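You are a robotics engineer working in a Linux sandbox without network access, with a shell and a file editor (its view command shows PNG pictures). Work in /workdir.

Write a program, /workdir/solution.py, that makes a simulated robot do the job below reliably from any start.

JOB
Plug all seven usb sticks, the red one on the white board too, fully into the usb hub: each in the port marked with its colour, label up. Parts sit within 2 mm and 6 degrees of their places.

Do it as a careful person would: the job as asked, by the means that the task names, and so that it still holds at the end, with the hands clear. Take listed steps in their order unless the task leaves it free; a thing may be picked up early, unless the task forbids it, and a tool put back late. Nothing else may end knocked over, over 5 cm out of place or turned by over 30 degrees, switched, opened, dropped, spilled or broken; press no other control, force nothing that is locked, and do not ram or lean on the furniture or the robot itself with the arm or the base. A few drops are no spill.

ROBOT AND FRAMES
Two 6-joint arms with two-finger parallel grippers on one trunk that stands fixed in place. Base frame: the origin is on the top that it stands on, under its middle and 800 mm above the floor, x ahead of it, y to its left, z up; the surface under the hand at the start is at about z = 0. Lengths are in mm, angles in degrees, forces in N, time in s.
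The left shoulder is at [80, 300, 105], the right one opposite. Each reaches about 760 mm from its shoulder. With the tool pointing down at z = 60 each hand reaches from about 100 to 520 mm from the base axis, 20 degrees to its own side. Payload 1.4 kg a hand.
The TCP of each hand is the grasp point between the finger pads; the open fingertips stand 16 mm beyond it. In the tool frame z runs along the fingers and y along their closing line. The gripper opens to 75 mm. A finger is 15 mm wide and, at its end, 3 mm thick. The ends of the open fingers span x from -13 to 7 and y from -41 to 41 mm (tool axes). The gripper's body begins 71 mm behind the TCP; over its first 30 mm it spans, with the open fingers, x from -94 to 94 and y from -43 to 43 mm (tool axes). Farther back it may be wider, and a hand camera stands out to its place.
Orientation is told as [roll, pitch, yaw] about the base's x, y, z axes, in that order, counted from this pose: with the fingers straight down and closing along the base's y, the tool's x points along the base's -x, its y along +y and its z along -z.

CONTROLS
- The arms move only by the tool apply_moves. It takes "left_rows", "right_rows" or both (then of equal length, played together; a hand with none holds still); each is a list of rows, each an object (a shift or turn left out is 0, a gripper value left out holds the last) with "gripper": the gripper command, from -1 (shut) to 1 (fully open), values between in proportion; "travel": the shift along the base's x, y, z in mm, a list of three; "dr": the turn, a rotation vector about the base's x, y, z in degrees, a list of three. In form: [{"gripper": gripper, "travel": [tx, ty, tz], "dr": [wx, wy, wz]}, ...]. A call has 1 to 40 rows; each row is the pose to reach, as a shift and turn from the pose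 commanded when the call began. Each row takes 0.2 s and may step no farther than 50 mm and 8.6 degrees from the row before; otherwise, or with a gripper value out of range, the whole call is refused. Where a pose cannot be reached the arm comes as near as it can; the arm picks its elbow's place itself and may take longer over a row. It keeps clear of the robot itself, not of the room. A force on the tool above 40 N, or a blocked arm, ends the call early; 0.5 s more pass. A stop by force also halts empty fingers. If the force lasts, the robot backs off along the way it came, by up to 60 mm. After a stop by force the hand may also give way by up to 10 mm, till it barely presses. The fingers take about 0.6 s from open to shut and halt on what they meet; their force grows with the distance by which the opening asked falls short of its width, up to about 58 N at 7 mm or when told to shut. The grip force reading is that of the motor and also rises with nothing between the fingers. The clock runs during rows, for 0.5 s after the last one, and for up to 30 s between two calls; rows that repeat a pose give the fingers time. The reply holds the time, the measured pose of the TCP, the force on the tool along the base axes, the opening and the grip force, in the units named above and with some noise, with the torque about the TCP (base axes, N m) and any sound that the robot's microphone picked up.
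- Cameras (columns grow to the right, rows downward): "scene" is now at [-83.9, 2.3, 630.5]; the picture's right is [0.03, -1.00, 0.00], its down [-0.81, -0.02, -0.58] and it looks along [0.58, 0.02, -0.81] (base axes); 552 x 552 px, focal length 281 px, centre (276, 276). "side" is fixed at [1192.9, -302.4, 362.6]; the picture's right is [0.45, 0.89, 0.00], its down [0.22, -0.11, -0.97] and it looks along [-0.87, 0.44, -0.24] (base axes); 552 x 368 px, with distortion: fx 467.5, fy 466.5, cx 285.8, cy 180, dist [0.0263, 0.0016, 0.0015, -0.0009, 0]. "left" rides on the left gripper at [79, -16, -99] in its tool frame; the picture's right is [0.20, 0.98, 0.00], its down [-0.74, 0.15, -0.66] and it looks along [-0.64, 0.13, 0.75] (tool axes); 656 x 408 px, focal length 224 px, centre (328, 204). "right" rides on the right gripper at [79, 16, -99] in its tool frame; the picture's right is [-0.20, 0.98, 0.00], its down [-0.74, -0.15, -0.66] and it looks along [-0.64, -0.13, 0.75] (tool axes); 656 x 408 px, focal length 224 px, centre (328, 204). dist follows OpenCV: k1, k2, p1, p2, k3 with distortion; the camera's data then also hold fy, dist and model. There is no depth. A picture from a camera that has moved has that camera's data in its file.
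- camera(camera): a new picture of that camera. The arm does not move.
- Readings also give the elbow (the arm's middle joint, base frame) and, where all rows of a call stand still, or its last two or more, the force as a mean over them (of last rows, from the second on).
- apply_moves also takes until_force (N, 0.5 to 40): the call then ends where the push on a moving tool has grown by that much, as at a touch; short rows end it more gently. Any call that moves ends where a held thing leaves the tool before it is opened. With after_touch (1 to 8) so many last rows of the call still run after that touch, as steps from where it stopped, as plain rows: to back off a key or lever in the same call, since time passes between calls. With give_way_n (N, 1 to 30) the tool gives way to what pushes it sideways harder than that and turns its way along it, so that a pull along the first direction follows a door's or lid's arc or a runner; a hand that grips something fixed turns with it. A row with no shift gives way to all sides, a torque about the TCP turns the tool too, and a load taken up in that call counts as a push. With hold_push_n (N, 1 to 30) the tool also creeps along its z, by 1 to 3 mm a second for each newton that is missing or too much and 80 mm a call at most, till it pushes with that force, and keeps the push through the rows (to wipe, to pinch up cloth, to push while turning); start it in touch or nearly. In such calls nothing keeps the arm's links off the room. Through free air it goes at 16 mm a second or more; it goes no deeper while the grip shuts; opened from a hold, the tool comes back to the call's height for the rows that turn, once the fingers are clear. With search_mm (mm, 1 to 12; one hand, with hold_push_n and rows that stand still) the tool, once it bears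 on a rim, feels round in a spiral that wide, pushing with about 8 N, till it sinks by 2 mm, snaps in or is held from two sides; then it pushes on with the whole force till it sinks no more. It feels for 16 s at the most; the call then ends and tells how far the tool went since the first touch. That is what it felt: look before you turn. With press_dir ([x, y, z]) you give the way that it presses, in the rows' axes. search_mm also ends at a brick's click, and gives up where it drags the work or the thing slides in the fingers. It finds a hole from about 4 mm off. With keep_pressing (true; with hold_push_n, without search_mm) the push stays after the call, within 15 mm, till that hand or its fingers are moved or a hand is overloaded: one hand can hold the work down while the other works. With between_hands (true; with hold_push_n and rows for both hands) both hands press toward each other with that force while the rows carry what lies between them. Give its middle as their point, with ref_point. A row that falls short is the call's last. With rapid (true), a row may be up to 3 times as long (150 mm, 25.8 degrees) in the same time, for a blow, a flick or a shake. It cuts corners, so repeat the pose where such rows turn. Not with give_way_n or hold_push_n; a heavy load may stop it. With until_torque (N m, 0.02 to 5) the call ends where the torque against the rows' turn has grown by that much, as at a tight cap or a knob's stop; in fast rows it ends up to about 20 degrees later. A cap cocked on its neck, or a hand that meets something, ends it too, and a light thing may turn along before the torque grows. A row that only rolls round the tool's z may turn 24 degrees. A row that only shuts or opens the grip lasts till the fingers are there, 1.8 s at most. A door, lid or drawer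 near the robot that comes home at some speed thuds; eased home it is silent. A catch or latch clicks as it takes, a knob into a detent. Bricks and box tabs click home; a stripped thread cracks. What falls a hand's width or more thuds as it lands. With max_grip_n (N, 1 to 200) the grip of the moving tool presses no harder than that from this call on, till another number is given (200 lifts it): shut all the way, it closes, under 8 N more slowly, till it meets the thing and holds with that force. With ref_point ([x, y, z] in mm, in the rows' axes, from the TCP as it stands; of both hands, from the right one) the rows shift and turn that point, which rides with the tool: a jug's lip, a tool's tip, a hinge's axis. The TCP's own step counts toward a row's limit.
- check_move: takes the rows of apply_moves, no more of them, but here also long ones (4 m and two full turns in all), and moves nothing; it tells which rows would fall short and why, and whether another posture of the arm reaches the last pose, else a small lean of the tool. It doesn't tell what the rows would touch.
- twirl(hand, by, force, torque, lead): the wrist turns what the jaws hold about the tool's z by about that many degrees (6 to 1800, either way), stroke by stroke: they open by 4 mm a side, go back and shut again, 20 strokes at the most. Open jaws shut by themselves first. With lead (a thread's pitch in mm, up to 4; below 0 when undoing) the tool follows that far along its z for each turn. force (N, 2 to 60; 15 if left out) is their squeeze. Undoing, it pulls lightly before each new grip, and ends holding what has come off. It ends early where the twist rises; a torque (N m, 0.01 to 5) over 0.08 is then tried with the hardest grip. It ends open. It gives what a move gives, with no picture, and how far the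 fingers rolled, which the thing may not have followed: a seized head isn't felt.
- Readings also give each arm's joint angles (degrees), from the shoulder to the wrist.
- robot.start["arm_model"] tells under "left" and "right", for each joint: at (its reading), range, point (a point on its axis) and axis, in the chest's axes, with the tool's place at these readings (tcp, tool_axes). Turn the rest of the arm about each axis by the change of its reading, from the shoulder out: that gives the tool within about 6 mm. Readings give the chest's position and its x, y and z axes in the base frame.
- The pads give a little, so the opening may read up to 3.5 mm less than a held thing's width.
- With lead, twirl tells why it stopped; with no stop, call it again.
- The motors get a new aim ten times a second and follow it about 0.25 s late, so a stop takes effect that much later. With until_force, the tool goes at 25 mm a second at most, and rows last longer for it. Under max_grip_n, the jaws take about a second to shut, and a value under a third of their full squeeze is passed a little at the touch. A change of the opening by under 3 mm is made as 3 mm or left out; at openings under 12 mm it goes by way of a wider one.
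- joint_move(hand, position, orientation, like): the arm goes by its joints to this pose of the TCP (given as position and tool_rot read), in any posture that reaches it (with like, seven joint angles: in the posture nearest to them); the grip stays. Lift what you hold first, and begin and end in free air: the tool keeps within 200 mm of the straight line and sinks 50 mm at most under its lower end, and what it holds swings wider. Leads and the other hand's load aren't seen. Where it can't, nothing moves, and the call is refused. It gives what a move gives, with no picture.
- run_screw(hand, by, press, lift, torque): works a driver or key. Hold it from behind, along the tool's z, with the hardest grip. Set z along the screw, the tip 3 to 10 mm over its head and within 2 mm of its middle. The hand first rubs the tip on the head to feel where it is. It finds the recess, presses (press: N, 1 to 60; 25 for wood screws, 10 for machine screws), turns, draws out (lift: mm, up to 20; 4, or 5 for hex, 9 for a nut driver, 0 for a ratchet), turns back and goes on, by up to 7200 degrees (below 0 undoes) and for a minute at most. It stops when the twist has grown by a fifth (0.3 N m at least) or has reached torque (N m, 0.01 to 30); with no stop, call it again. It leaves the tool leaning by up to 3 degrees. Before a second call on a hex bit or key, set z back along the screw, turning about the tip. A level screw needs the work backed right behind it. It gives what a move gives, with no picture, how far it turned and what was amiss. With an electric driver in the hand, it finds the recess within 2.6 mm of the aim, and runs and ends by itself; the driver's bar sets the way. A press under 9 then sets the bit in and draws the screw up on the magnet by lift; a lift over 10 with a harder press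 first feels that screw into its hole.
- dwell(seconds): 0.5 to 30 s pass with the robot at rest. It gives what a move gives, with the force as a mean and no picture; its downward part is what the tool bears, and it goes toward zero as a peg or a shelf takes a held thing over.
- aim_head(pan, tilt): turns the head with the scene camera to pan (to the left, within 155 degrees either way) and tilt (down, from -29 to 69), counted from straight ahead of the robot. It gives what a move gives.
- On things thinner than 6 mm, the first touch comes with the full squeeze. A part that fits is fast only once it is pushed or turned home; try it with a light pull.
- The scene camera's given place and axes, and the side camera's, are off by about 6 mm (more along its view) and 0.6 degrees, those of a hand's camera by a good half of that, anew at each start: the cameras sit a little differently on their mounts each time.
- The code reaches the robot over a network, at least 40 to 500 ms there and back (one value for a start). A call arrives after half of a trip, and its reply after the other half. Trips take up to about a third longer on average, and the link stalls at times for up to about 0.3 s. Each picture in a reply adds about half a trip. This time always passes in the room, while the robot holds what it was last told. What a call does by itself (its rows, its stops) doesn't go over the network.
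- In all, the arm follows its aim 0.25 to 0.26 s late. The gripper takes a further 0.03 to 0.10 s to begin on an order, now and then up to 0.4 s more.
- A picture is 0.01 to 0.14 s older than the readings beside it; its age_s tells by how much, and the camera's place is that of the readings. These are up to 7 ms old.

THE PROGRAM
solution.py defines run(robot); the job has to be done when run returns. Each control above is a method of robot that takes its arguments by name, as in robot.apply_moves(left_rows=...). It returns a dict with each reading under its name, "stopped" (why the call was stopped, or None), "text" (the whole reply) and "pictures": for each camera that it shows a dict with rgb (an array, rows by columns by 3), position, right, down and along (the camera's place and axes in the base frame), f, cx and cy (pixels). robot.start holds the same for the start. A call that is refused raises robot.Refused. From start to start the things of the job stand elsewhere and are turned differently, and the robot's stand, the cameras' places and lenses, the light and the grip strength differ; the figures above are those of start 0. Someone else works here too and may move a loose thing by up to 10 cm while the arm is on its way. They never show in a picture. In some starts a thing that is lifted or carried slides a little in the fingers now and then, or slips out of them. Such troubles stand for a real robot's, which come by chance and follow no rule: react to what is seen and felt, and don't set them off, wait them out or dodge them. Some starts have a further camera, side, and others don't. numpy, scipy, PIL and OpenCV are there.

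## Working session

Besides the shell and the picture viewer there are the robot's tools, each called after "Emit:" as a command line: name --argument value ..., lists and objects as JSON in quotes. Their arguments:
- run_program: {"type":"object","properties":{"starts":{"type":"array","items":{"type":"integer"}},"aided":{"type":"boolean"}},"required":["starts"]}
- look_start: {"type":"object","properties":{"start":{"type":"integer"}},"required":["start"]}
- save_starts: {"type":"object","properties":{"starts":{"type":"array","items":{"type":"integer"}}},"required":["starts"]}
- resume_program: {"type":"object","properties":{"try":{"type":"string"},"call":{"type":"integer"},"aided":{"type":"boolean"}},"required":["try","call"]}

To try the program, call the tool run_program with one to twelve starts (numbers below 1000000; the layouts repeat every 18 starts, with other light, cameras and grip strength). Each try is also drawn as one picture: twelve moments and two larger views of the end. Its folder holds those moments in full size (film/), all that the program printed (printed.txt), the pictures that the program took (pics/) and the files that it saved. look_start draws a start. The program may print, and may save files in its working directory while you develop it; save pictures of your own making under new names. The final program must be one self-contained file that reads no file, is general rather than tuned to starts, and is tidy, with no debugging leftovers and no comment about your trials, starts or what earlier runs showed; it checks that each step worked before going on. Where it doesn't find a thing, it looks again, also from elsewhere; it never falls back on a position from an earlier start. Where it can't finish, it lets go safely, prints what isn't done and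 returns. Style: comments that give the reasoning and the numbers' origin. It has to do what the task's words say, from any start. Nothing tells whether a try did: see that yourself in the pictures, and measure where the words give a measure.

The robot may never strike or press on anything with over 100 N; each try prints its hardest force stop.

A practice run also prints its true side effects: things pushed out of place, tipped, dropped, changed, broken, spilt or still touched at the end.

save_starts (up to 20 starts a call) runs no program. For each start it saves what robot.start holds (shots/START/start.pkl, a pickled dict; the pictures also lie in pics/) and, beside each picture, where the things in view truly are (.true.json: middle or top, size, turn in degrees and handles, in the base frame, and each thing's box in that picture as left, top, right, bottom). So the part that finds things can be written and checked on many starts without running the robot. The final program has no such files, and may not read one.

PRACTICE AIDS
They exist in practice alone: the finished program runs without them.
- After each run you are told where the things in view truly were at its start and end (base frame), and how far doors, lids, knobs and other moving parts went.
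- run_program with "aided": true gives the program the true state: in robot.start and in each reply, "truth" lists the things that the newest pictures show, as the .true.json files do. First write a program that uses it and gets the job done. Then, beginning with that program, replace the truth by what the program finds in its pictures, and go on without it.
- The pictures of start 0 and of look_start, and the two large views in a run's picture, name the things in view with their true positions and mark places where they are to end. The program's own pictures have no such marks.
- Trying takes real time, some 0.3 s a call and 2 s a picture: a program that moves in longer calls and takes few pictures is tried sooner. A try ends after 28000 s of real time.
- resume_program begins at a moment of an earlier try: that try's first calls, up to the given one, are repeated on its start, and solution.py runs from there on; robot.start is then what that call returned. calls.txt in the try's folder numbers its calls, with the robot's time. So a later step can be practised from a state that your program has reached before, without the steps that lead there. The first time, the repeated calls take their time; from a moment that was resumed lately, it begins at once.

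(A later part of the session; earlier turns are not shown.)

```bash
cd /workdir; cat dev/p6.py | tail -n +281
```

```text
        # A sudden squeeze would twist the stick out of a steeply rolled grip.
        hand.close((5, 13, 20, 27, 36) if abs(grip.roll) > 32 else (5, 15, 200))
        note("  grasp", error.round(1), hand.opening, hand.force, quiet=True)  # DEV
        if not grip.widths[0] < hand.opening < grip.widths[1]:
            raise Trouble(f"the fingers shut to {hand.opening} mm")
        hand.held, hand.width = inv(grip.pose @ nudge(error * (1, 0, 1, 0, 1, 0))), hand.opening

    def pick_up(self, hand, colour, grip):
        for _ in range(3):
            guess = self.sticks[colour]
            hand.settle(back(guess @ grip.pose, 24))
            S, camera = self.inspect(hand, colour)
            self.sticks[colour] = S
            if np.abs(gap(S, guess)).max() < 5:
                break
        if S[2, 3] < 35:
            S = self.sticks[colour] = along_sight(S, camera, UP, self.feel_ground(hand, grip, S))
        self.grasp(hand, grip, S, 0 if grip.roll else 1)
        hand.follow(hand.line(raised(hand.pose, 15), 6))

    def put_down(self, hand, colour, grip, place):
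        hand.travel(raised(place @ inv(hand.held), 20))
        hand.settle(raised(place @ inv(hand.held), 12))
        hub = self.see_load(hand, colour, grip)[1]
        self.set_down(hand, grip, hub @ inv(self.hub.pose) @ place)
        self.sticks[colour] = place

    def turn_over(self, hand, colour, grip):
        """Rolls a stick that is held by its ends onto its long side, and with a second stroke onto its back."""
        S = self.sticks[colour]
        self.doubt_side(colour)
        for stroke in range(2):
            if stroke:
                hand.travel(back(S @ grip.pose, 24), grip.opening)
                hand.settle(back(S @ grip.pose, 12))
                self.grasp(hand, grip, S, 0)
            end = S @ grip.stroke
            hand.travel(raised(end @ inv(hand.held), 20))
            hand.settle(raised(end @ inv(hand.held), 10))
            self.set_down(hand, grip, raised(end, -1.5))
            keep("turn", hand.look(), colour=colour, S=S)  # DEV

    def set_down(self, hand, grip, S):
        hand.glide(raised(S @ inv(hand.held), -1.5), 5)
        note("  set", gap(S @ inv(hand.held), hand.pose).round(1), hand.force, quiet=True)  # DEV
        self.let_go(hand, grip)

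    def let_go(self, hand, grip):
        hand.open(grip.release)
        hand.creep(hand.line(back(hand.true_pose(hand.aim), 24), 6))

    def press(self, hand, grip, port, steps):
        """Leads the held plug's tip through steps of (depth, y, z, push in N, shake) at a port."""
        steps = np.array(steps, float)
        sticks = np.array([grip.at_port(port, *step[:3]) for step in steps])
        q = hand.joints_for(sticks @ inv(hand.held), hand.q)[0]
        hand.creep(q + hand.lead(q, port[:3, 3], steps[:, 3:4] * port[:3, 0]) + steps[:, 4:] * SHAKE)

    def touch_face(self, hand, colour, grip, port, beside):
        """Rests the plug's tip on the hub, half beside the mouth. Returns the port's pose.

        The touch tells the stick's distance from the camera, which the picture alone does not.
        """
        self.press(hand, grip, port, [(depth, beside, 0, push, (-1) ** k) for k, (depth, push) in enumerate(
            ((-4, 0), (-2, 0), (0, 0), (1, 0), (2, 0.5), (2, 1), (2, 1.5), (2, 2), (2, 2)))] + [(2, beside, 0, 2, 0)])
        view, hub = self.see_load(hand, colour, grip)
        port, S = hub @ self.hub.port(colour), hand.pose @ hand.held
        T = inv(view.pose) @ along_sight(S, view.pose[:3, 3], port[:3, 0], -tip_in(port, S)[0])
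        fit = fit_stick(view, T, colour, within((0.15, 1, 2, 0.1, 2 if grip.roll else 1, 1)))
        hand.held = inv(hand.pose) @ view.pose @ (T if fit is None else fit[0])
        note("  touch", colour, tip_in(port, S).round(1), offset(inv(port) @ hand.pose @ hand.held @ PLUG_TIP).round(1), "grip", offset(grip.pose @ hand.held).round(1), hand.force, quiet=True)  # DEV
        return port

    def enter(self, hand, colour, grip):
        """Works the plug into the mouth of its port, and returns the port's pose.

        The mouth takes the plug from about 1 mm off, and friction keeps the arm from being so
        exact. So the tip is rubbed to and fro over the mouth under a push of 2 N.
        """
        port = self.hub.pose @ self.hub.port(colour)
        # The arm has more room on the side away from its foot.
        side = np.sign(port[1, 3] - hand.chain.foot[1])
        hand.travel(raised(grip.at_port(port, -7), 40) @ inv(hand.held))
        port = self.see_load(hand, colour, grip)[1] @ self.hub.port(colour)
        hand.creep(hand.line(grip.at_port(port, -8, 3 * side) @ inv(hand.held), 10))
        for attempt in range(4):
            hand.settle(grip.at_port(port, -5, 5 * side) @ inv(hand.held), tolerance=1.5)
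            port = self.touch_face(hand, colour, grip, port, 5 * side)
            k = np.arange(31 + 15 * attempt)
            across = side * (5 + attempt / 2) * np.cos(k * np.pi / 3)
            upward = (3.5 + attempt / 2) * np.sin(2 * np.pi * k / k[-1])
            rub = [(2, y, z, 1.3 + attempt / 3, 0.7 * (-1) ** i) for i, (y, z) in enumerate(zip(across, upward))]
            self.press(hand, grip, port, rub + [(3, 0, 0, 3, shake) for shake in (1, -1, 1, -1, 0)])
            held, felt = hand.held, tip_in(port, hand.pose @ hand.held)
            seen = tip_in(self.see_load(hand, colour, grip)[1] @ self.hub.port(colour), hand.pose @ hand.held)
            hand.held = held
            note("  swept", colour, felt.round(1), seen.round(1), hand.force, quiet=attempt < 2)  # DEV
            if felt[0] + seen[0] < 2 * 2.3 or np.abs(seen[1:]).max() > 4.5:
                self.press(hand, grip, port, [(depth, 0, 0, 0, (-1) ** depth) for depth in range(1, -7, -1)])
                # A plug that does not come away from the hub is in the mouth after all.
                note("  drawn back", tip_in(port, hand.pose @ held).round(1), quiet=True)  # DEV
                if felt[0] < 1.5 or tip_in(port, hand.pose @ held)[0] < -2.5:
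                    continue
            # Plug and port are now in line, so the plug's place is the best measure of the port's.
            return port @ frame(felt * (0, 1, 1))
        raise Trouble("the plug does not find the port")

    def push_home(self, hand, colour, grip, port, pushes):
        """Pushes the plug in, with one force after the other till it feels home, and lets go."""
        depth = 8 if grip.part_way else PLUG_LENGTH
        for push in pushes:
            # Push and release share a call: an arm that ends a call far behind its aim counts as blocked.
            forces = np.r_[np.linspace(2, push, 10), [push] * 5, np.linspace(push, 0, 12)]
            first = max(5, tip_in(port, hand.pose @ hand.held)[0]) + 2
            try:
                self.press(hand, grip, port, [(min(first + 2 * k, depth), 0, 0, force, (-1) ** k * (force > 0))
                                              for k, force in enumerate(forces)])
            except Trouble as trouble:
                note("   !! push", trouble)  # DEV
                self.press(hand, grip, port, [(tip_in(port, hand.pose @ hand.held)[0], 0, 0, 0, shake) for shake in (1, -1, 0)])
            felt = tip_in(port, hand.pose @ hand.held)[0]
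            note("  pushed", colour, push, tip_in(port, hand.pose @ hand.held).round(1), hand.force, quiet=True)  # DEV
            # Once the push is off, the motors tell 10 to 12 mm for a plug that is home.
            if felt > 9.7:
                break
        if felt < 5:
            raise Trouble("the plug does not go in far enough to stay")
        self.depths[colour], self.sticks[colour] = 5, self.hub.pose @ self.hub.port(colour)
        self.let_go(hand, grip)

    def check_port(self, hand, colour):
        """Looks how deep a stick that was let go sits in its port. Returns the port's pose as seen."""
        view = hand.look()
        port = self.see_hub(view, self.sticks[colour]) @ self.hub.port(colour)
        depth = self.see_depth(view, port, colour)
        note(colour, "in", depth and round(depth, 1), hand.side, quiet=(depth or 0) > SEATED)  # DEV
        if depth is None:
            del self.depths[colour]
            self.doubt_side(colour)
            self.sticks[colour] = raised(on_axis(self.sticks[colour], -15), 4 - PORT_Z)
        else:
            self.depths[colour] = depth
        return port

    def push_again(self, colour):
        """Takes hold of a stick that is only part way in its port, and pushes it home."""
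        port = self.hub.pose @ self.hub.port(colour)
        hand, grip = self.planner.way_to_port(colour, self.others(colour), self.depths[colour])
        hand.partner.park()
        hand.travel(back(on_axis(port, self.depths[colour]) @ grip.pose, 45), grip.release)
        hand.settle(back(on_axis(port, self.depths[colour]) @ grip.pose, 24))
        port = self.check_port(hand, colour)
        if colour in self.depths and not self.seated(colour):
            try:
                self.grasp(hand, grip, on_axis(port, self.depths[colour]), 1)
                self.push_home(hand, colour, grip, port, (PUSH + 2,))
            except Trouble:
                self.let_go(hand, grip)
            self.planner.doubt((colour, "again"), hand, grip, 0.3)
            self.check_port(hand, colour)

    def recover(self, hand, colour, grip):
        """After trouble: a stick that is still held goes back where it was taken from."""
        if colour in self.depths or hand.held is None:
            self.let_go(hand, grip)
            return
        self.doubt_side(colour)
        if hand.opening < 5:
            # It fell out on the way, so most likely it lies below the hand.
            self.sticks[colour], self.leads[colour] = stick_at((*hand.pose[:2, 3], 4), heading(hand.pose @ hand.held)), []
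            self.let_go(hand, grip)
        else:
            port = self.hub.pose @ self.hub.port(colour)
            if np.linalg.norm(tip_in(port, hand.pose @ hand.held)) < 15:
                self.press(hand, grip, port, [(-8, 0, 0, force, 0) for force in (0, -1.5, -3, -1.5, 0)])
            hand.travel(raised(self.sticks[colour] @ inv(hand.held), 12))
            self.set_down(hand, grip, self.sticks[colour])

    def carry_on(self, colour):
        """One carry of a stick toward its port."""
        hand, grip, start, place, pose = self.approach(colour)
        note(colour, hand.side, grip.name, "to", place, quiet=True)  # DEV
        try:
            self.pick_up(hand, colour, grip)
            if place == colour:
                port = self.enter(hand, colour, grip)
                self.push_home(hand, colour, grip, port, (PUSH / 2,) if grip.part_way else (PUSH, PUSH + 2))
                self.check_port(hand, colour)
            elif place == "over":
                self.turn_over(hand, colour, grip)
            else:
                self.put_down(hand, colour, grip, pose)
        except Trouble as trouble:
            note("!!", colour, hand.side, grip.name, place, str(trouble)[:110])  # DEV
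            if not isinstance(trouble, Moved):
                self.planner.doubt(start if hand.held is None else place, hand, grip, 0.6)
            self.recover(hand, colour, grip)

    def plug(self, colour):
        for _ in range(12):
            if self.seated(colour):
                return
            try:
                if colour in self.depths:
                    self.push_again(colour)
                else:
                    if colour not in self.sticks:
                        self.sticks[colour] = self.search(colour)
                    self.carry_on(colour)
            except Lost as trouble:
                note("!! lost", colour, trouble)  # DEV
                self.sticks.pop(colour, None)
            except Trouble as trouble:
                note("!! trouble", colour, str(trouble)[:110])  # DEV

    def run(self):
        self.measure_hub()
        self.survey()
        for colour in COLOURS:
            if self.leads_for(colour):
                self.sticks[colour] = self.leads[colour].pop(0)

        def under_ports(colour):
            x, y, _ = carry(inv(self.hub.pose), middle_of(self.sticks.get(colour, frame((1000, 0, 0)))))
            return -120 < x < 0 and abs(y) < HUB_SIZE[1] / 2 + 40

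        # Sticks that lie in front of the hub go first, before plugged ones stand out over them.
        for colour in sorted(self.hub.order, key=under_ports, reverse=True):
            self.plug(colour)
        self.planner.doubts.clear()
        for colour in self.hub.order:
            self.plug(colour)


def run(robot):
    robot = Recorder(robot)  # DEV
    job = Job(robot)
    try:
        job.run()
    except Trouble as trouble:
        print("Stopped:", trouble)
    except BaseException:  # DEV
        robot.save(); raise  # DEV
    for hand in job.hands:
        with contextlib.suppress(Trouble):
            hand.park()
    missing = [colour for colour in COLOURS if not job.seated(colour)]
    print("Not plugged in: " + ", ".join(missing) if missing else "All seven sticks are plugged in.")
    print({c[:2]: round(float(d), 1) for c, d in job.depths.items()})  # DEV
    robot.save()  # DEV
```

```bash
cd /workdir; cat dev/p5.py
```

```text
# ---------------------------------------------------------------------------- planning

PUSH = 18.0  # N; these plugs are home at about 14
ON_HUB = HUB_SIZE[2] + 4.25  # height of the middle of a stick that lies on the hub
# The table, and the trunk's foot, clamp and post as the hand cameras show them, with 5 mm to spare.
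SURROUNDINGS = [(frame((0, 0, -100)), (2000, 2000, 100), 0),
                *((frame(), (0, 0, height), radius) for radius, height in ((65, 45), (52, 80), (30, 600)))]
FOOT_PLATE = (36, 100, 21)  # half sizes of the plate that an arm stands on


def hand_points(opening):
    """Points along the edges of both fingers and of the gripper's body, and on the camera."""
    roots = np.array([(10, 0, -55), (10, 23, -55), (-50, 0, -38), (-50, 12, -38)])
    fronts = np.array([(-92, 0, -47), (-92, 23, -47)])
    edges = [np.linspace(a, b, 8).reshape(-1, 3) for a, b in ((BLADE[:4], BLADE[4:]), (BLADE[4:], roots), (roots[2:], fronts))]
    body = [(-94, y, z) for y in (-43, -14, 14, 43) for z in (-71, -101)]
    return np.vstack([*fingers(np.vstack(edges), opening), body, (94, -25, -85), (94, 0, -85), (94, 25, -85)])


def clearance(tools, opening, blocks):
    """How far the hand keeps from some blocks, for a stack of tool poses.

    A block is a frame, three half sizes and a radius by which its outline is widened.
    """
    def distance(beyond):
        return np.linalg.norm(np.maximum(beyond, 0), axis=-1) + np.minimum(beyond.max(-1), 0)

    least, points = np.full(tools.shape[:-2], np.inf), hand_points(opening)
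    for T, half, radius in blocks:
        beyond = np.abs(carry_each(inv(T) @ tools, points)) - half
        outline = distance(beyond[..., :2]) - radius
        least = np.minimum(least, distance(np.stack([outline, beyond[..., 2]], -1)).min(-1))
    return least


def stick_block(S):
    return S @ frame((STICK_MIDDLE, 0, 0)), ((BODY_LENGTH + PLUG_LENGTH) / 2, BODY_HALF_WIDTH, BODY_HALF_HEIGHT), 0


class Grip:
    """A way to hold a stick; pose is the tool's pose in the stick's frame.

    At turn 0 the fingers' wedges point toward the plug, at 180 toward the tail, and at 90 either
    way the fingers close on the stick's ends. A rolled grip pinches two opposite long edges of
    the body, which friction holds up to about 45 degrees. It lets the wrist stand aside where
    a port lies close in front of the arm's foot. Where even the fingers have no room there, they
    hold the stick some mm farther ahead, and may then get it only part way in. A stick that lies
    close to an arm's foot is taken by whichever end is farther from it.

    A grip's use is to carry, only to push on a stick that is in its port, or to turn one over.
    """

    def __init__(self, turn, pitch, roll=0, ahead=0, use="carry"):
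        self.roll, self.endwise, self.use = roll, abs(turn) == 90, use
        self.part_way = roll != 0 and ahead > 0 and pitch > -20
        self.opening, self.release = (75, 70) if self.endwise else (30, 27) if roll else (40, 28)
        self.widths = (50, 60) if self.endwise else (16, 23)
        # At turn 0 the hold is just so far back that the wedges stay off the hub's upper edge.
        x = STICK_MIDDLE if self.endwise else -17 if turn else np.clip(-34 - pitch / 2 - abs(roll) / 5, -37, -31)
        # The fingertips' rounded ends touch the ground 1.5 mm before their outlines would.
        depth = 2 + 0.13 * abs(roll) - 1.5 * (use == "push") if roll else BODY_HALF_HEIGHT - 1.25
        tool = tool_frame((0, 0, 0), 0, pitch, turn)
        pad = carry(tool, TIP - (pitch / 10, 0, 0))
        tool[:3, 3] = x + ahead - pad[0], -pad[1], -depth - carry(tool, BLADE)[:, 2].min()
        self.pose = frame(roll=roll) @ tool
        # A stroke stands a flat stick on its long side. The hand can swing no farther without
        # meeting the hub with its wedges at one end or the table with its camera at the other.
        self.stroke = frame((0, 0, BODY_HALF_WIDTH - BODY_HALF_HEIGHT), roll=84 * np.sign(turn))
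        self.cost = (abs(pitch + 8) / 80 + abs(roll) / 40 + max(0, abs(roll) - 32) / 10 * (use == "carry")
                     + abs(ahead) / 20 + 0.6 * self.endwise)
        self.name = (turn, pitch, roll) + (ahead,) * bool(ahead)  # DEV

    def at_port(self, port, depth, y=0, z=0):
        """The pose to bring the stick to, for its plug's tip at a point of a port's frame.

        The first 5 mm of a port have play. Till then a steeply rolled hand also swings the stick's
        tail aside and up, which gains as much room for the camera as 8 more degrees of roll would.
        """
        share = np.clip((10 - depth) / 5, 0, 1) * (abs(self.roll) > 28)
        return port @ frame((depth, y, z), 0, 4 * share, 6 * share * np.sign(self.roll)) @ inv(PLUG_TIP)


GRIPS = ([Grip(turn, pitch) for turn in (0, 180, 90, -90) for pitch in (18, 6, -8, -18, -28, -36, -42)]
         + [Grip(turn, pitch, 0, ahead) for turn, ahead in ((0, 15), (0, 29), (180, 9), (180, -16)) for pitch in (27, 18, 6, -8)]
         + [Grip(0, pitch, side * roll) for side in (1, -1) for roll in (16, 24) for pitch in (-14, -7, 0, 6)]
         + [Grip(0, pitch, 24, ahead) for pitch, ahead in ((-21, 8), (-14, 8), (-14, 11))]
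         # Steep grips roll to the left, where the lower finger can pass the hub's end.
         + [Grip(0, pitch, 31) for pitch in (-14, -7, 0)]
         + [Grip(0, pitch, roll, -1) for roll in (-31, -33.5, -36, -38.5, -41, -44) for pitch in (0, 3, 6)]
         + [Grip(0, pitch, roll, -4, "push") for roll in (-31, -36, -41, -46) for pitch in (0, 4)]
         + [Grip(turn, 28, use="turn") for turn in (90, -90)])


class Planner:
    """Finds the cheapest series of carries that takes a stick to its port.

    No one grip serves for every stick, and neither arm reaches everywhere, so a stick may be
    put down on the hub's top, a place known to be clear, and taken again another way. Costs
    count in carries; a row of them holds one for each hand and grip.
    """

    def __init__(self, hub):
        self.hub = hub
        self.ways = [(hand, grip) for hand in hub.hands for grip in GRIPS]
        self.doubts, self.reachable = {}, set()
        ys = np.arange(-135, 136, 30)
        # The stick's weight acts about 19 mm behind its front face.
        flat = [frame((HUB_SIZE[0] / 2, y, ON_HUB), yaw=yaw) @ frame((19, 0, 0)) for y in ys for yaw in range(0, 360, 30)]
        # For a rolled grip the tail lies aslant over the front edge, so that one finger can pass below it.
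        edge = [frame((0, y - 10 * np.sign(yaw), ON_HUB), yaw=yaw) @ frame((27, 0, 0)) for y in ys for yaw in (-55, -45, 45)]
        self.places = hub.pose @ np.array(flat + edge)
        self.costs = self.reach_costs(self.places) + self.room_costs(self.places, [])
        self.costs[len(flat):] += np.tile((0.3, 0.15, 0.15), len(ys))[:, None] + self.unless(lambda grip: grip.use != "turn")

    def unless(self, test):
        """A row of costs that rules out the grips which fail a test."""
        return np.array([0 if test(grip) else np.inf for _, grip in self.ways])

    def reach_costs(self, sticks, grips=GRIPS):
        """Rows of costs for being near the limits of an arm."""
        tools, rows = sticks[:, None] @ np.array([grip.pose for grip in grips]), []
        for hand in self.hub.hands:
            q, miss = hand.joints_for(tools)
            slack = np.minimum(q - hand.chain.low, hand.chain.high - q)
            camera = (tools @ hand.mount)[..., :2, 3]
            cost = (np.maximum(0, 1 - slack / 12) ** 2).sum(-1) + [grip.cost for grip in grips]
            # The camera must keep about 100 mm from the arm's foot and 60 from the trunk.
            for centre, room in ((hand.chain.foot, 135), ((0, 0), 95)):
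                cost += np.maximum(0, room - np.linalg.norm(camera - centre, axis=-1)) / 60
            cost += np.maximum(0, -hand.outward * tools[..., 1, 3]) / 250
            # The robot judges by its readings whether the arm clears the trunk's post, and they can be 20 mm off.
            joints = hand.chain.forward(q + hand.bend(q))[1][..., 2:, :2]
            from_post = np.linalg.norm(np.linspace(joints[..., :-1, :], joints[..., 1:, :], 9), axis=-1).min((0, -1))
            rows.append(np.where((miss < 0.5) & (from_post > 68), cost + np.maximum(0, 100 - from_post) / 40, np.inf))
        return np.hstack(rows)

    def room_costs(self, sticks, others, grips=GRIPS, ported=False):
        """Rows of costs for coming near the table, the trunk, the hub and other sticks."""
        hub = self.hub.pose @ frame((HUB_SIZE[0] / 2, 0, 0)), (HUB_SIZE[0] / 2, HUB_SIZE[1] / 2, HUB_SIZE[2]), 0
        plates = [(frame((*hand.chain.foot, 0)), FOOT_PLATE, 0) for hand in self.hub.hands]
        blocks, rooms = [*SURROUNDINGS, *plates, hub, *map(stick_block, others)], []
        for grip in grips:
            if ported:
                rooms.append(np.minimum(*(clearance(sticks @ grip.pose, opening, blocks) for opening in (20, grip.release))))
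            else:
                # Level fingertips are meant to touch what the stick lies on, so they count as lifted a little.
                rooms.append(clearance(raised(sticks @ grip.pose, 0 if grip.roll else 5), grip.opening, blocks))
        room = np.stack(rooms, -1)
        return np.tile(np.where(room > 0, np.maximum(0, 1 - room / 4.5) * 0.7, np.inf), 2)

    def stroke_costs(self, sticks, others):
        """Rows of costs for the far end of the stroke, in the grips that turn a stick over."""
        rows = np.zeros((len(sticks), len(self.ways)))
        for k, grip in enumerate(GRIPS):
            if grip.use == "turn":
                ends = sticks @ grip.stroke
                rows[:, k::len(GRIPS)] = self.reach_costs(ends, [grip]) + self.room_costs(ends, others, [grip])
        return rows

    def source(self, S, others):
        """The name of the place where a stick lies, and its row of costs."""
        for k, place in enumerate(self.places):
            if np.linalg.norm(middle_of(place) - middle_of(S)) < 6 and abs(wrap(heading(place) - heading(S))) < 8:
                return k, self.costs[k]
        # Far from the hub an arm's heights can be 10 mm off; no stick lies below the table.
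        level = raised(S, max(0, BODY_HALF_HEIGHT - S[2, 3]))
        row = (self.reach_costs(S[None]) + self.room_costs(level[None], others))[0]
        # Wide open fingers may meet something unknown; rolled ones would meet what the stick lies on.
        row += [np.inf if grip.roll else 2.0 * grip.endwise for _, grip in self.ways]
        return tuple(np.round(np.r_[middle_of(S)[:2] / 15, heading(S) / 15])), row

    def port_costs(self, seat, others, again=False):
        """The row of costs at a port. A first push may end with the fingers on the hub, if the stick is half in."""
        home, half = self.room_costs(np.array([seat, on_axis(seat, 6.5)]), others, ported=True)
        row = self.reach_costs(seat[None])[0] + (3 * home if again else np.minimum(home, half + 0.7))
        return row + self.unless(lambda grip: not grip.endwise and grip.pose[0, 0] < 0)

    def way_to_port(self, colour, others, depth):
        """The best hand and grip for a stick that is part way in its port."""
        seat = self.hub.pose @ self.hub.port(colour)
        row = self.port_costs(seat, others, True) + self.doubts.get((colour, "again"), 0)
        for way in np.argsort(row)[:np.isfinite(row).sum()]:
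            hand, grip = self.ways[way]
            if self.in_reach(hand, grip, [on_axis(seat, depth - 1), on_axis(seat, PLUG_LENGTH + 3)], PUSH):
                return hand, grip
        raise Trouble("no hand gets to the port")

    def doubt(self, place, hand, grip, cost=1.5):
        """Makes a way of holding less likely to be chosen again at a place."""
        self.doubts.setdefault(place, np.zeros(len(self.ways)))[self.ways.index((hand, grip))] += cost

    def plan(self, S, goal, others, ready=None):
        """The first carry as (hand, grip, from where, to where, pose there), or None if there is no way.

        The goal is the colour of a port, or "over" for a stick that has to be turned over. The other
        places are named as in source. The carry ready, for which a hand is already over the stick,
        is preferred.
        """
        start, first = self.source(S, others)
        names, poses = [*range(len(self.places)), start, goal], [*self.places, S, S]
        rows = np.vstack([self.costs, first, self.unless(lambda grip: grip.use == "turn")])
        if goal == "over":
            rows[:-1] += self.stroke_costs(np.array(poses[:-1]), others) + self.unless(lambda grip: grip.use != "push")
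        else:
            poses[-1] = self.hub.pose @ self.hub.port(goal)
            rows[-1] = self.port_costs(poses[-1], others)
            rows += self.unless(lambda grip: grip.use == "carry")
        rows[-2] -= [0.4 * (way == ready) for way in self.ways]
        for other in others:
            if other[2, 3] > 35:
                rows[:-2][np.linalg.norm(self.places[:, :3, 3] - other[:3, 3], axis=1) < 110] = np.inf
        while True:
            carries = self.cheapest(rows + [self.doubts.get(name, np.zeros(len(self.ways))) for name in names])
            if carries is None:
                return None
            # The robot's own check has the last word; the port is the likeliest to fail it.
            stops = [(node, way) for way, *nodes in carries for node in nodes if names[node] != "over"][::-1]
            for node, way in stops:
                if (names[node], way) not in self.reachable:
                    if not (self.can_plug if names[node] == goal else self.can_take)(*self.ways[way], poses[node]):
                        note("   blocked", names[node], self.ways[way][0].side, self.ways[way][1].name, quiet=True)  # DEV
                        self.doubt(names[node], *self.ways[way], np.inf)
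                        break
                    self.reachable.add((names[node], way))
            else:
                note("  plan", [(self.ways[w][0].side, self.ways[w][1].name, names[b] if b == len(names) - 1 else show(inv(self.hub.pose) @ poses[b])[[1, 5]].round().tolist()) for w, a, b in carries], quiet=True)  # DEV
                way, _, end = carries[0]
                return (*self.ways[way], start, names[end], poses[end])

    @staticmethod
    def cheapest(rows):
        """The carries (way, from, to) that lead from the last row but one to the last, five at most."""
        total, steps = np.full(len(rows), np.inf), []
        total[-2] = 0
        for _ in range(5):
            taken = total[:, None] + rows + 1
            brought = taken.min(0) + rows
            total = brought.min(1)
            steps.append((taken.argmin(0), brought.argmin(1), total[-1]))
            total[-2:] = np.inf
        count = int(np.argmin([cost for _, _, cost in steps]))
        if not np.isfinite(steps[count][2]):
            return None
        carries, end = [], len(rows) - 1
        for origins, ways, _ in steps[count::-1]:
            carries.insert(0, (ways[end], origins[ways[end]], end))
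            end = carries[0][1]
        return carries

    def can_take(self, hand, grip, S):
        spots = [S @ frame((x, y, 0)) for x, y in ((-3, 0), (0, 3), (0, -3), (3, 0))]
        return self.in_reach(hand, grip, spots) and (grip.use != "turn" or self.in_reach(hand, grip, spots @ grip.stroke))

    def can_plug(self, hand, grip, port):
        spots = (-7, 0), (-1, 4), (-1, -4), (PLUG_LENGTH + 3, 0)
        return self.in_reach(hand, grip, [grip.at_port(port, *spot) for spot in spots], PUSH)

    def in_reach(self, hand, grip, sticks, push=0):
        """Whether the robot gets a stick to these poses, and can then push it on or else draw the hand back."""
        tools = np.array(sticks) @ grip.pose
        path = hand.joints_for(tools)[0]
        if push:
            path = np.vstack([path, path[-1] + hand.lead(path[-1], sticks[-1][:3, 3], push * sticks[-1][:3, 0])])
        else:
            path = np.vstack([path, hand.line(back(tools[-1], 70), start=path[-1])])
        # The other arm may be what is in the way.
        return (hand.route(tools[0], path) is not None
                or hand.partner.park() and hand.route(tools[0], path) is not None)
```

```bash
cd /workdir; cat dev/p4.py
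```

```text
# ---------------------------------------------------------------------------- the arms

# What is unknown about an arm, as mean and spread: six joint offsets (degrees), the camera's
# shift (mm) and turn on its mount, and how far shoulder, elbow and wrist bend (degrees per N m).
ERROR_MEAN = np.r_[np.zeros(12), 0.05, 0.4, 1.2]
ERROR_SPREAD = np.r_[np.full(6, 2.5), 3.5, 3.5, 7.0, np.full(3, 0.35), 0.1, 0.2, 0.4]
# Friction leaves each joint about this many degrees short of its aim. Shaking the aims by as
# much frees the joints; with these signs their effects at the fingertips nearly cancel.
SHAKE = np.array([0.17, 0.3, -0.3, 0.4, 0.2, 0.2])
WIGGLE = np.outer((3, -2.2, 1.6, -1.1, 0.6, 0), SHAKE)
# Degrees by which each joint yields to a N m, in its servo and its gears together.
YIELD = np.array([0.8, 0.8, 0.8, 5.9, 5.9, 5.9])
# At this height of the TCP, fingers and stick pass 20 mm over the pins that stand behind the hub.
CARRY_HEIGHT = 92.0


class Trouble(Exception):
    """A step did not work."""


def thinned(path, count):
    return path[np.linspace(0, len(path) - 1, min(len(path), count)).astype(int)]


class Hand:
    """One arm. All poses are true ones: readings are corrected by the arm's error model.

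    A path is an array of joint readings to aim at, one after the other. The robot is commanded
    to each aim plus a small trim that makes up for the sag at the present place.
    """

    def __init__(self, robot, side):
        self.robot, self.side = robot, side
        self.outward = 1 if side == "left" else -1
        self.chain = Chain(robot.start["arm_model"][side], np.array(robot.start["chest position"]))
        self.errors = ERROR_MEAN.copy()
        self.read(robot.start)
        self.start_afresh()
        self.mount = inv(self.chain.forward(self.q)[0]) @ camera_pose(robot.start["pictures"][side])
        self.held = self.width = self.partner = self.known_way = None

    def read(self, reply):
        # The pose reading is steadier than the joints' own.
        reading = tool_frame(reply[self.side + "_position"], *reply[self.side + "_tool_rot"])
        joints = np.array(reply[self.side + "_joint angles"])[self.chain.used]
        self.q = self.chain.solve(reading, joints, margin=-5)[0]
        self.opening = reply[self.side + "_grip_width"]
        self.force = np.array(reply[self.side + "_force"])  # DEV

    def start_afresh(self):
        """Counts on from where the arm is, as the robot does after a stop."""
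        self.aim = self.command = self.q
        self.trim = np.zeros(6)

    def bend(self, q, errors=None):
        errors = self.errors if errors is None else errors
        return errors[:6] + self.chain.weight_torques(q) * np.r_[0, errors[12:15], errors[14], 0]

    def true_pose(self, q, errors=None):
        return self.chain.forward(q + self.bend(q, errors))[0]

    @property
    def pose(self):
        return self.true_pose(self.q)

    def camera_in_tool(self, errors=None):
        return self.mount @ nudge((self.errors if errors is None else errors)[6:12])

    def joints_for(self, T, near=None):
        """The joint readings that bring the tool nearest to T, and the miss."""
        return self.chain.solve(T, self.chain.first_guess(T) if near is None else near, self.bend, margin=2.0)

    def at_station(self, bearing, radius, height, pitch=-5.0, turn=0.0):
        """A tool pose told from the arm's foot; bearing and turn count outward."""
        return (frame((*self.chain.foot, 0), yaw=self.outward * bearing)
                @ tool_frame((radius, 0, height), 0, pitch, self.outward * turn))

    def look(self):
        view = View(self.robot.camera(camera=self.side)["pictures"][self.side], self.pose @ self.camera_in_tool())
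        tool = inv(self.camera_in_tool())
        for part in (*fingers(BLADE, self.opening), *fingers(SHANK, self.opening)):
            view.hide(tool, part, 2)
        # The gripper's body fills the picture behind the fingers' roots.
        view.hide(tool, [(x, y, -62) for x in (10, -94) for y in (-50, 50)], 3)
        return view

    def line(self, T, step=30.0, start=None):
        """The path along a straight line to T, in steps of at most step mm."""
        start = self.aim if start is None else start
        first = self.true_pose(start)
        way = gap(T, first)
        count = int(max(np.linalg.norm(way[:3]) / step, np.linalg.norm(way[3:]) / 7)) + 1
        return self.joints_for(np.array([moved(first, way * k / count) for k in range(1, count + 1)]), start)[0]

    def swing(self, start, end):
        """The path by the joints between two postures, lifted where it would dip."""
        share = np.linspace(0, 1, int(np.abs(end - start).max() / 6) + 2)[1:, None]
        path = start + share * (end - start)
        poses = self.true_pose(path)
        heights = self.true_pose(np.array([start, end]))[:, 2, 3]
        poses[:, 2, 3] = np.maximum(poses[:, 2, 3], min(heights.max(), CARRY_HEIGHT) * 4 * (share * (1 - share))[:, 0]
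                                    + heights.min() * (1 - 2 * share[:, 0]) ** 2)
        return self.joints_for(poses, path)[0]

    def ways_up(self, q):
        """Pairs of paths, up from the posture q and on to where the arm can swing round freely."""
        T = self.true_pose(q)
        # That is at middle reach and well away from the trunk, which stands 100 degrees inward.
        bearing = self.outward * self.chain.axes[0, 2] * q[0]
        is_free = bearing > -46 and 200 < np.linalg.norm(T[:2, 3] - self.chain.foot) < 440
        free = np.r_[self.joints_for(self.at_station(max(bearing, -45), 330, CARRY_HEIGHT + 15))[0][:5], q[5]]
        # Close to its own foot the arm cannot rise so high; there it is enough to clear the hub.
        for rise in sorted({max(0.0, height - T[2, 3]) for height in (CARRY_HEIGHT, HUB_SIZE[2] + 24)}, reverse=True):
            for top in (raised(T, rise), back(T, rise / max(0.7, -T[2, 2])))[:1 + (rise > 5)]:
                up = np.vstack([q, self.line(top, start=q)])
                yield up, up[-1:] if is_free else np.vstack([up[-1], self.swing(up[-1], free)])

    def way_out(self):
        """The first of the ways up that the robot can follow from here, or else what it can of the last."""
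        if self.known_way is None or self.known_way[0] is not self.aim:
            for path in map(np.vstack, self.ways_up(self.aim)):
                reached = self.reaches(path)
                if reached[1:].all():
                    break
            if not reached[1:].all(): note("   ?? no clean way out", self.side, reached * 1)  # DEV
            reached[-1] = True
            self.known_way = self.aim, path[reached]
        return self.known_way[1]

    def route(self, T, then=()):
        """Paths over everything on the table and down to T, or None if the robot cannot follow any.

        The path then must also be in reach from there.
        """
        goal, miss = self.joints_for(T)
        if miss > 15:
            return None
        out = self.way_out()
        for up, aside in self.ways_up(goal):
            across = self.swing(out[-1], aside[-1])
            # The robot checks 40 rows at a time, so the parts in the air are thinned.
            ending = np.vstack([thinned(aside[::-1], 14), up[::-1], *then])
            reached = self.reaches(np.vstack([thinned(np.vstack([out, across]), 38 - len(ending)), ending]))[-len(ending):]
            if reached.all():
                return np.vstack([out, across, aside[::-1]]), up[::-1]
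            if not reached[-1 - len(then):].all():
                break
        return None

    def rows(self, path):
        start, poses = self.chain.forward(self.command)[0], self.chain.forward(path)[0]
        steps = [gap(T, start) for T in poses]
        # A turn past 180 degrees must be told as such, not as a smaller one the other way round.
        for last, step in zip(steps, steps[1:]):
            if np.linalg.norm(step[3:] - last[3:]) > 180:
                step[3:] *= 1 - 360 / np.linalg.norm(step[3:])
        return [{"travel": step[:3].tolist(), "dr": step[3:].tolist()} for step in steps]

    def reaches(self, path):
        """Asks the robot which rows of a path it reaches without meeting itself."""
        try:
            text = self.robot.check_move(**{self.side + "_rows": self.rows(path)})["text"]
        except self.robot.Refused:
            return np.zeros(len(path), bool)
        short = re.search(r"fall short: row ([\d, ]+)", text)
        return ~np.isin(np.arange(len(path)) + 1, [int(k) for k in short[1].split(",")] if short else [])

    def follow(self, path, opening=None, **options):
        """Plays a path, in rows that keep well within the robot's 50 mm and 8.6 degrees."""
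        path, commands = np.atleast_2d(path), [self.command]
        for q in path + self.trim:
            poses = self.chain.forward(np.linspace(commands[-1], q, 5))[0]
            steps = np.array([gap(b, a) for a, b in zip(poses, poses[1:])])
            effort = (np.linalg.norm(steps.reshape(4, 2, 3), axis=2) / (45, 7.5)).max()
            commands += list(np.linspace(commands[-1], q, int(4 * effort) + 2)[1:])
        commands = np.array(commands[1:])
        while len(commands):
            rows = self.rows(commands[:40])
            # Rotation vectors are ambiguous near half a turn, so a call ends well before that.
            count = next((k for k, row in enumerate(rows) if np.linalg.norm(row["dr"]) > 110), len(rows))
            if opening is not None:
                rows[0]["gripper"] = float(np.clip(opening / 37.5 - 1, -1, 1))
            reply = self.robot.apply_moves(**{self.side + "_rows": rows[:count]}, **options)
            self.read(reply)
            if "out of reach" in reply["text"] or "leant" in reply["text"]: note("   ??", self.side, [l[:130] for l in reply["text"].split("\n") if "out of reach" in l or "leant" in l], quiet="leant" not in reply["text"])  # DEV
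            if reply["stopped"]:
                self.start_afresh()
                raise Trouble(reply["stopped"])
            short = re.search(r"out of reach.*?row (\d+).*?short by ([\d.]+) mm", reply["text"])
            if short and float(short[2]) <= 6:
                # The call ends at that row, and the robot counts on from as far as it got on the way there.
                ends = np.vstack([self.command, commands])[int(short[1]) - 1:][:2]
                length = np.linalg.norm(np.diff(self.chain.forward(ends)[0][:, :3, 3], axis=0))
                self.command = ends[1] + (ends[0] - ends[1]) * float(short[2]) / max(length, float(short[2]), 0.1)
                self.aim = self.command - self.trim
                return
            if "out of reach" in reply["text"]:
                self.start_afresh()
                return
            self.command, commands = commands[count - 1], commands[count:]
        self.aim = path[-1]

    def creep(self, path):
        """Plays a path nearby without the rows that are out of reach, as such a row would end it."""
        reached = np.concatenate([self.reaches(part + self.trim) for part in np.array_split(path, len(path) // 40 + 1)])
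        if not reached.all(): note("   dropped rows", np.nonzero(~reached)[0], "of", len(path), quiet=True)  # DEV
        if reached.any():
            self.follow(path[reached])

    def travel(self, T, opening=None):
        paths = self.route(T)
        if paths is None:
            raise Trouble("there is no way for the arm")
        over, down = paths
        self.trim = np.zeros(6)
        self.follow(np.vstack([over, over[-1] + WIGGLE]), opening)
        # Up here the arm is free, so it stands where it is commanded.
        self.start_afresh()
        off = gap(self.true_pose(over[-1]), self.pose)  # DEV
        if np.abs(off).max() > 4: note("   ?? off", self.side, off.round(1), quiet=np.abs(off).max() < 12)  # DEV
        if np.abs(gap(self.true_pose(over[-1]), self.pose)).max() > 25:
            raise Trouble("the arm was held up on its way")
        if np.abs(down - self.q).max() > 1.5:
            self.follow(down)

    def glide(self, T, step):
        """Goes straight to T and works the joints through their friction there."""
        path = self.line(T, step)
        self.creep(np.vstack([path[:-1], path[-1] + WIGGLE]))

    def settle(self, T, step=15.0, tolerance=1.2):
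        """Goes to T through free air and trims what is left, up to the width of the joints' friction."""
        for _ in range(3):
            self.glide(T, step)
            self.trim = np.clip(self.trim + 0.7 * (self.aim - self.q), -0.6, 0.6)
            miss = np.linalg.norm(gap(T, self.pose)[:3])
            if miss < tolerance:
                return
        # At full stretch, friction alone can leave the hand 6 mm off.
        if miss > 9:
            raise Trouble("the hand does not get to its place")

    def lead(self, q, point, force):
        """How far the aims must lead the joints q to exert a force on a point, the tool staying as it is."""
        _, points, axes = self.chain.forward(q + self.bend(q))
        return YIELD * (axes * np.cross(point - points, force[..., None, :])).sum(-1) / 1000

    def close(self, limits):
        for limit in limits:
            self.follow(self.aim, 0, max_grip_n=limit)

    def open(self, opening):
        self.held = None
        for _ in range(3):
            # The call may be stopped as the stick leaves the fingers.
            with contextlib.suppress(Trouble):
                self.follow(self.aim, opening)
            if self.opening > opening - 5:
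                return

    def park(self):
        """Goes out to the arm's own side, clear of the other arm; tells whether it had to move."""
        T = self.at_station(20, 330, 130)
        away = np.linalg.norm(gap(T, self.pose)[:3]) > 30
        if away:
            self.travel(T)
        return away


def fit_fingers(view, T, opening):
    """The tool's pose in the camera's frame, from the fingertips' outlines; T is good to 6 mm."""
    prior = T
    for blur in (5.0, 2.5, 1.2, 0.8):
        image = cv2.GaussianBlur(view.rgb, (0, 0), np.sqrt(blur ** 2 - BLUR ** 2))
        patches = []
        for blade in fingers(BLADE, opening):
            tip = view.project(T, blade[:4]).mean(0)
            uv = np.round(tip).astype(int) + np.mgrid[-22:23, -22:15].reshape(2, -1).T

            def inside(P, uv=uv, blade=blade):
                corners = view.project(P, blade)
                corners = corners[cv2.convexHull(corners.astype(np.float32), returnPoints=False)[:, 0]]
                normals = (np.roll(corners, -1, 0) - corners)[:, ::-1] * (-1, 1)
                normals /= np.linalg.norm(normals, axis=1, keepdims=True)
                return (uv @ normals.T - (corners * normals).sum(1)).min(1)

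            near = np.abs(inside(T)) < 3 + 2.5 * blur
            a, b = ((uv - tip) / 20).T

            def draw(P, near=near, a=a, b=b, inside=inside):
                free = ndtr(-inside(P) / blur)
                return np.stack([np.ones(len(a)), free, free * a, free * b, free * a * a, free * b * b], -1)[near]

            patches.append((image[uv[near, 1], uv[near, 0]], draw))
        T = match_layers(patches, T, within((6, 6, 6, 0.01, 0.01, 0.01)), prior, 5)[0]
    return T


class HubSurvey:
    """The hub's pose and both arms' errors, fitted together to what the hand cameras see."""

    def __init__(self, hands, pose, order):
        self.hands, self.order, self.marks = hands, order, hub_marks(order)
        self.place = np.r_[pose[:2, 3], heading(pose)]
        # The scene camera's own error is about 10 mm and a degree on the table.
        self.mean = np.r_[ERROR_MEAN, ERROR_MEAN, self.place]
        self.spread = np.r_[ERROR_SPREAD, ERROR_SPREAD, 10, 10, 1.0]
        self.sightings = {hand: [] for hand in hands}
        self.fingertips = {}

    @property
    def pose(self):
        return frame((*self.place[:2], 0), yaw=self.place[2])

    @property
    def corners(self):
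        return carry(self.pose, [(x, y * HUB_SIZE[1], z) for x in (0, HUB_SIZE[0]) for y in (-0.5, 0.5)
                                 for z in (0, HUB_SIZE[2])])

    def is_under(self, S):
        x, y, _ = carry(inv(self.pose), middle_of(S))
        return -5 < x < HUB_SIZE[0] + 5 and abs(y) < HUB_SIZE[1] / 2 + 5

    def port(self, colour):
        return frame((0, port_y(colour, self.order), PORT_Z))

    def sight(self, hand, view):
        """Fits the hub in a hand's picture and learns from it."""
        guess, known = inv(view.pose) @ self.pose, len(self.sightings[hand])
        # An arm's first guess can be more than a port off, so the neighbouring places compete.
        shifts = [0] if known else np.arange(-3, 4) * 0.7 * PORT_PITCH
        fits = [fit_hub(view, guess @ frame((0, y, 0)), self.marks, 50 if known < 2 else 25) for y in shifts]
        fits = [fit_hub(view, fit[0], self.marks, 8) for fit in sorted(filter(None, fits), key=lambda f: -f[2])[:2]]
        fit = max(filter(None, fits), key=lambda f: f[2], default=None)
        note("   hub", hand.side, [f and round(f[2], 2) for f in fits], quiet=True)  # DEV
        if fit is None or fit[2] < (0.8 if known else 1.6):
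            return
        # The error model itself is good to about 0.5 mm and 0.1 degrees.
        scatter = np.linalg.inv(fit[1] + 1e-3 * np.eye(6)) + np.diag(np.repeat((0.5, 0.1), 3) ** 2)
        self.sightings[hand].append((hand.q, fit[0], np.linalg.cholesky(np.linalg.inv(scatter)).T))
        self.adjust()

    def learn_fingers(self, hand, views):
        """The fingers stay put in the pictures, so in the mean of them all they stand out alone."""
        mean = copy.copy(views[0])
        mean.rgb = np.mean([view.rgb for view in views], 0)
        self.fingertips[hand] = carry(fit_fingers(mean, inv(hand.camera_in_tool()), hand.opening), TIP)
        self.adjust()

    def adjust(self):
        def misses(x):
            hub, out = frame((*x[-3:-1], 0), yaw=x[-1]), [(x - self.mean) / self.spread]
            for hand, errors in zip(self.hands, np.split(x[:-3], 2)):
                camera = hand.camera_in_tool(errors)
                if hand in self.fingertips:
                    out.append((carry(camera, self.fingertips[hand]) - TIP) / 0.4)
                tools = hand.true_pose(np.reshape([q for q, _, _ in self.sightings[hand]], (-1, 6)), errors)
                out += [weight @ offset(inv(tool @ camera @ T) @ hub)
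                        for tool, (_, T, weight) in zip(tools, self.sightings[hand])]
            return np.concatenate(out)

        x = np.r_[self.hands[0].errors, self.hands[1].errors, self.place]
        fit = least_squares(misses, x, x_scale=self.spread, loss="soft_l1", f_scale=4, max_nfev=12, ftol=1e-3)
        (self.hands[0].errors, self.hands[1].errors), self.place = np.split(fit.x[:-3], 2), fit.x[-3:]
        self.cost = fit.cost  # DEV

    def calibrate(self, hand):
        """Looks at the hub with the wrist turned every way, which tells the joints' errors apart."""
        side, views = hand.outward, []
        for x, y, z, roll, pitch, yaw in ((-20, 0, 115, 0, -10, 0), (-20, 0, 95, 0, -25, -35), (-10, -20, 90, 0, -20, 30),
                                          (-10, 0, 95, -20, -5, 0), (-10, 0, 95, 20, -5, -10), (-25, 60, 85, 0, -20, 0),
                                          (-25, -60, 85, 0, -25, -20)):
            # The middle of the views is 210 mm inward of the arm's foot, or at the hub's end.
            y = np.clip(hand.chain.foot[1] - side * 210 - self.place[1], -130, 130) + side * y
            try:
                hand.travel(self.pose @ tool_frame((x, y, z), side * roll, pitch, side * yaw))
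            except Trouble as e:
                note("   cal skipped", hand.side, y, e)  # DEV
                continue
            views.append(hand.look())
            self.sight(hand, views[-1])
        if len(self.sightings[hand]) >= 3:
            self.learn_fingers(hand, views)
        note("cal", hand.side, len(self.sightings[hand]), hand.errors.round(1), self.place.round(1), round(self.cost), quiet=True)  # DEV
        hand.park()
        return hand in self.fingertips
```

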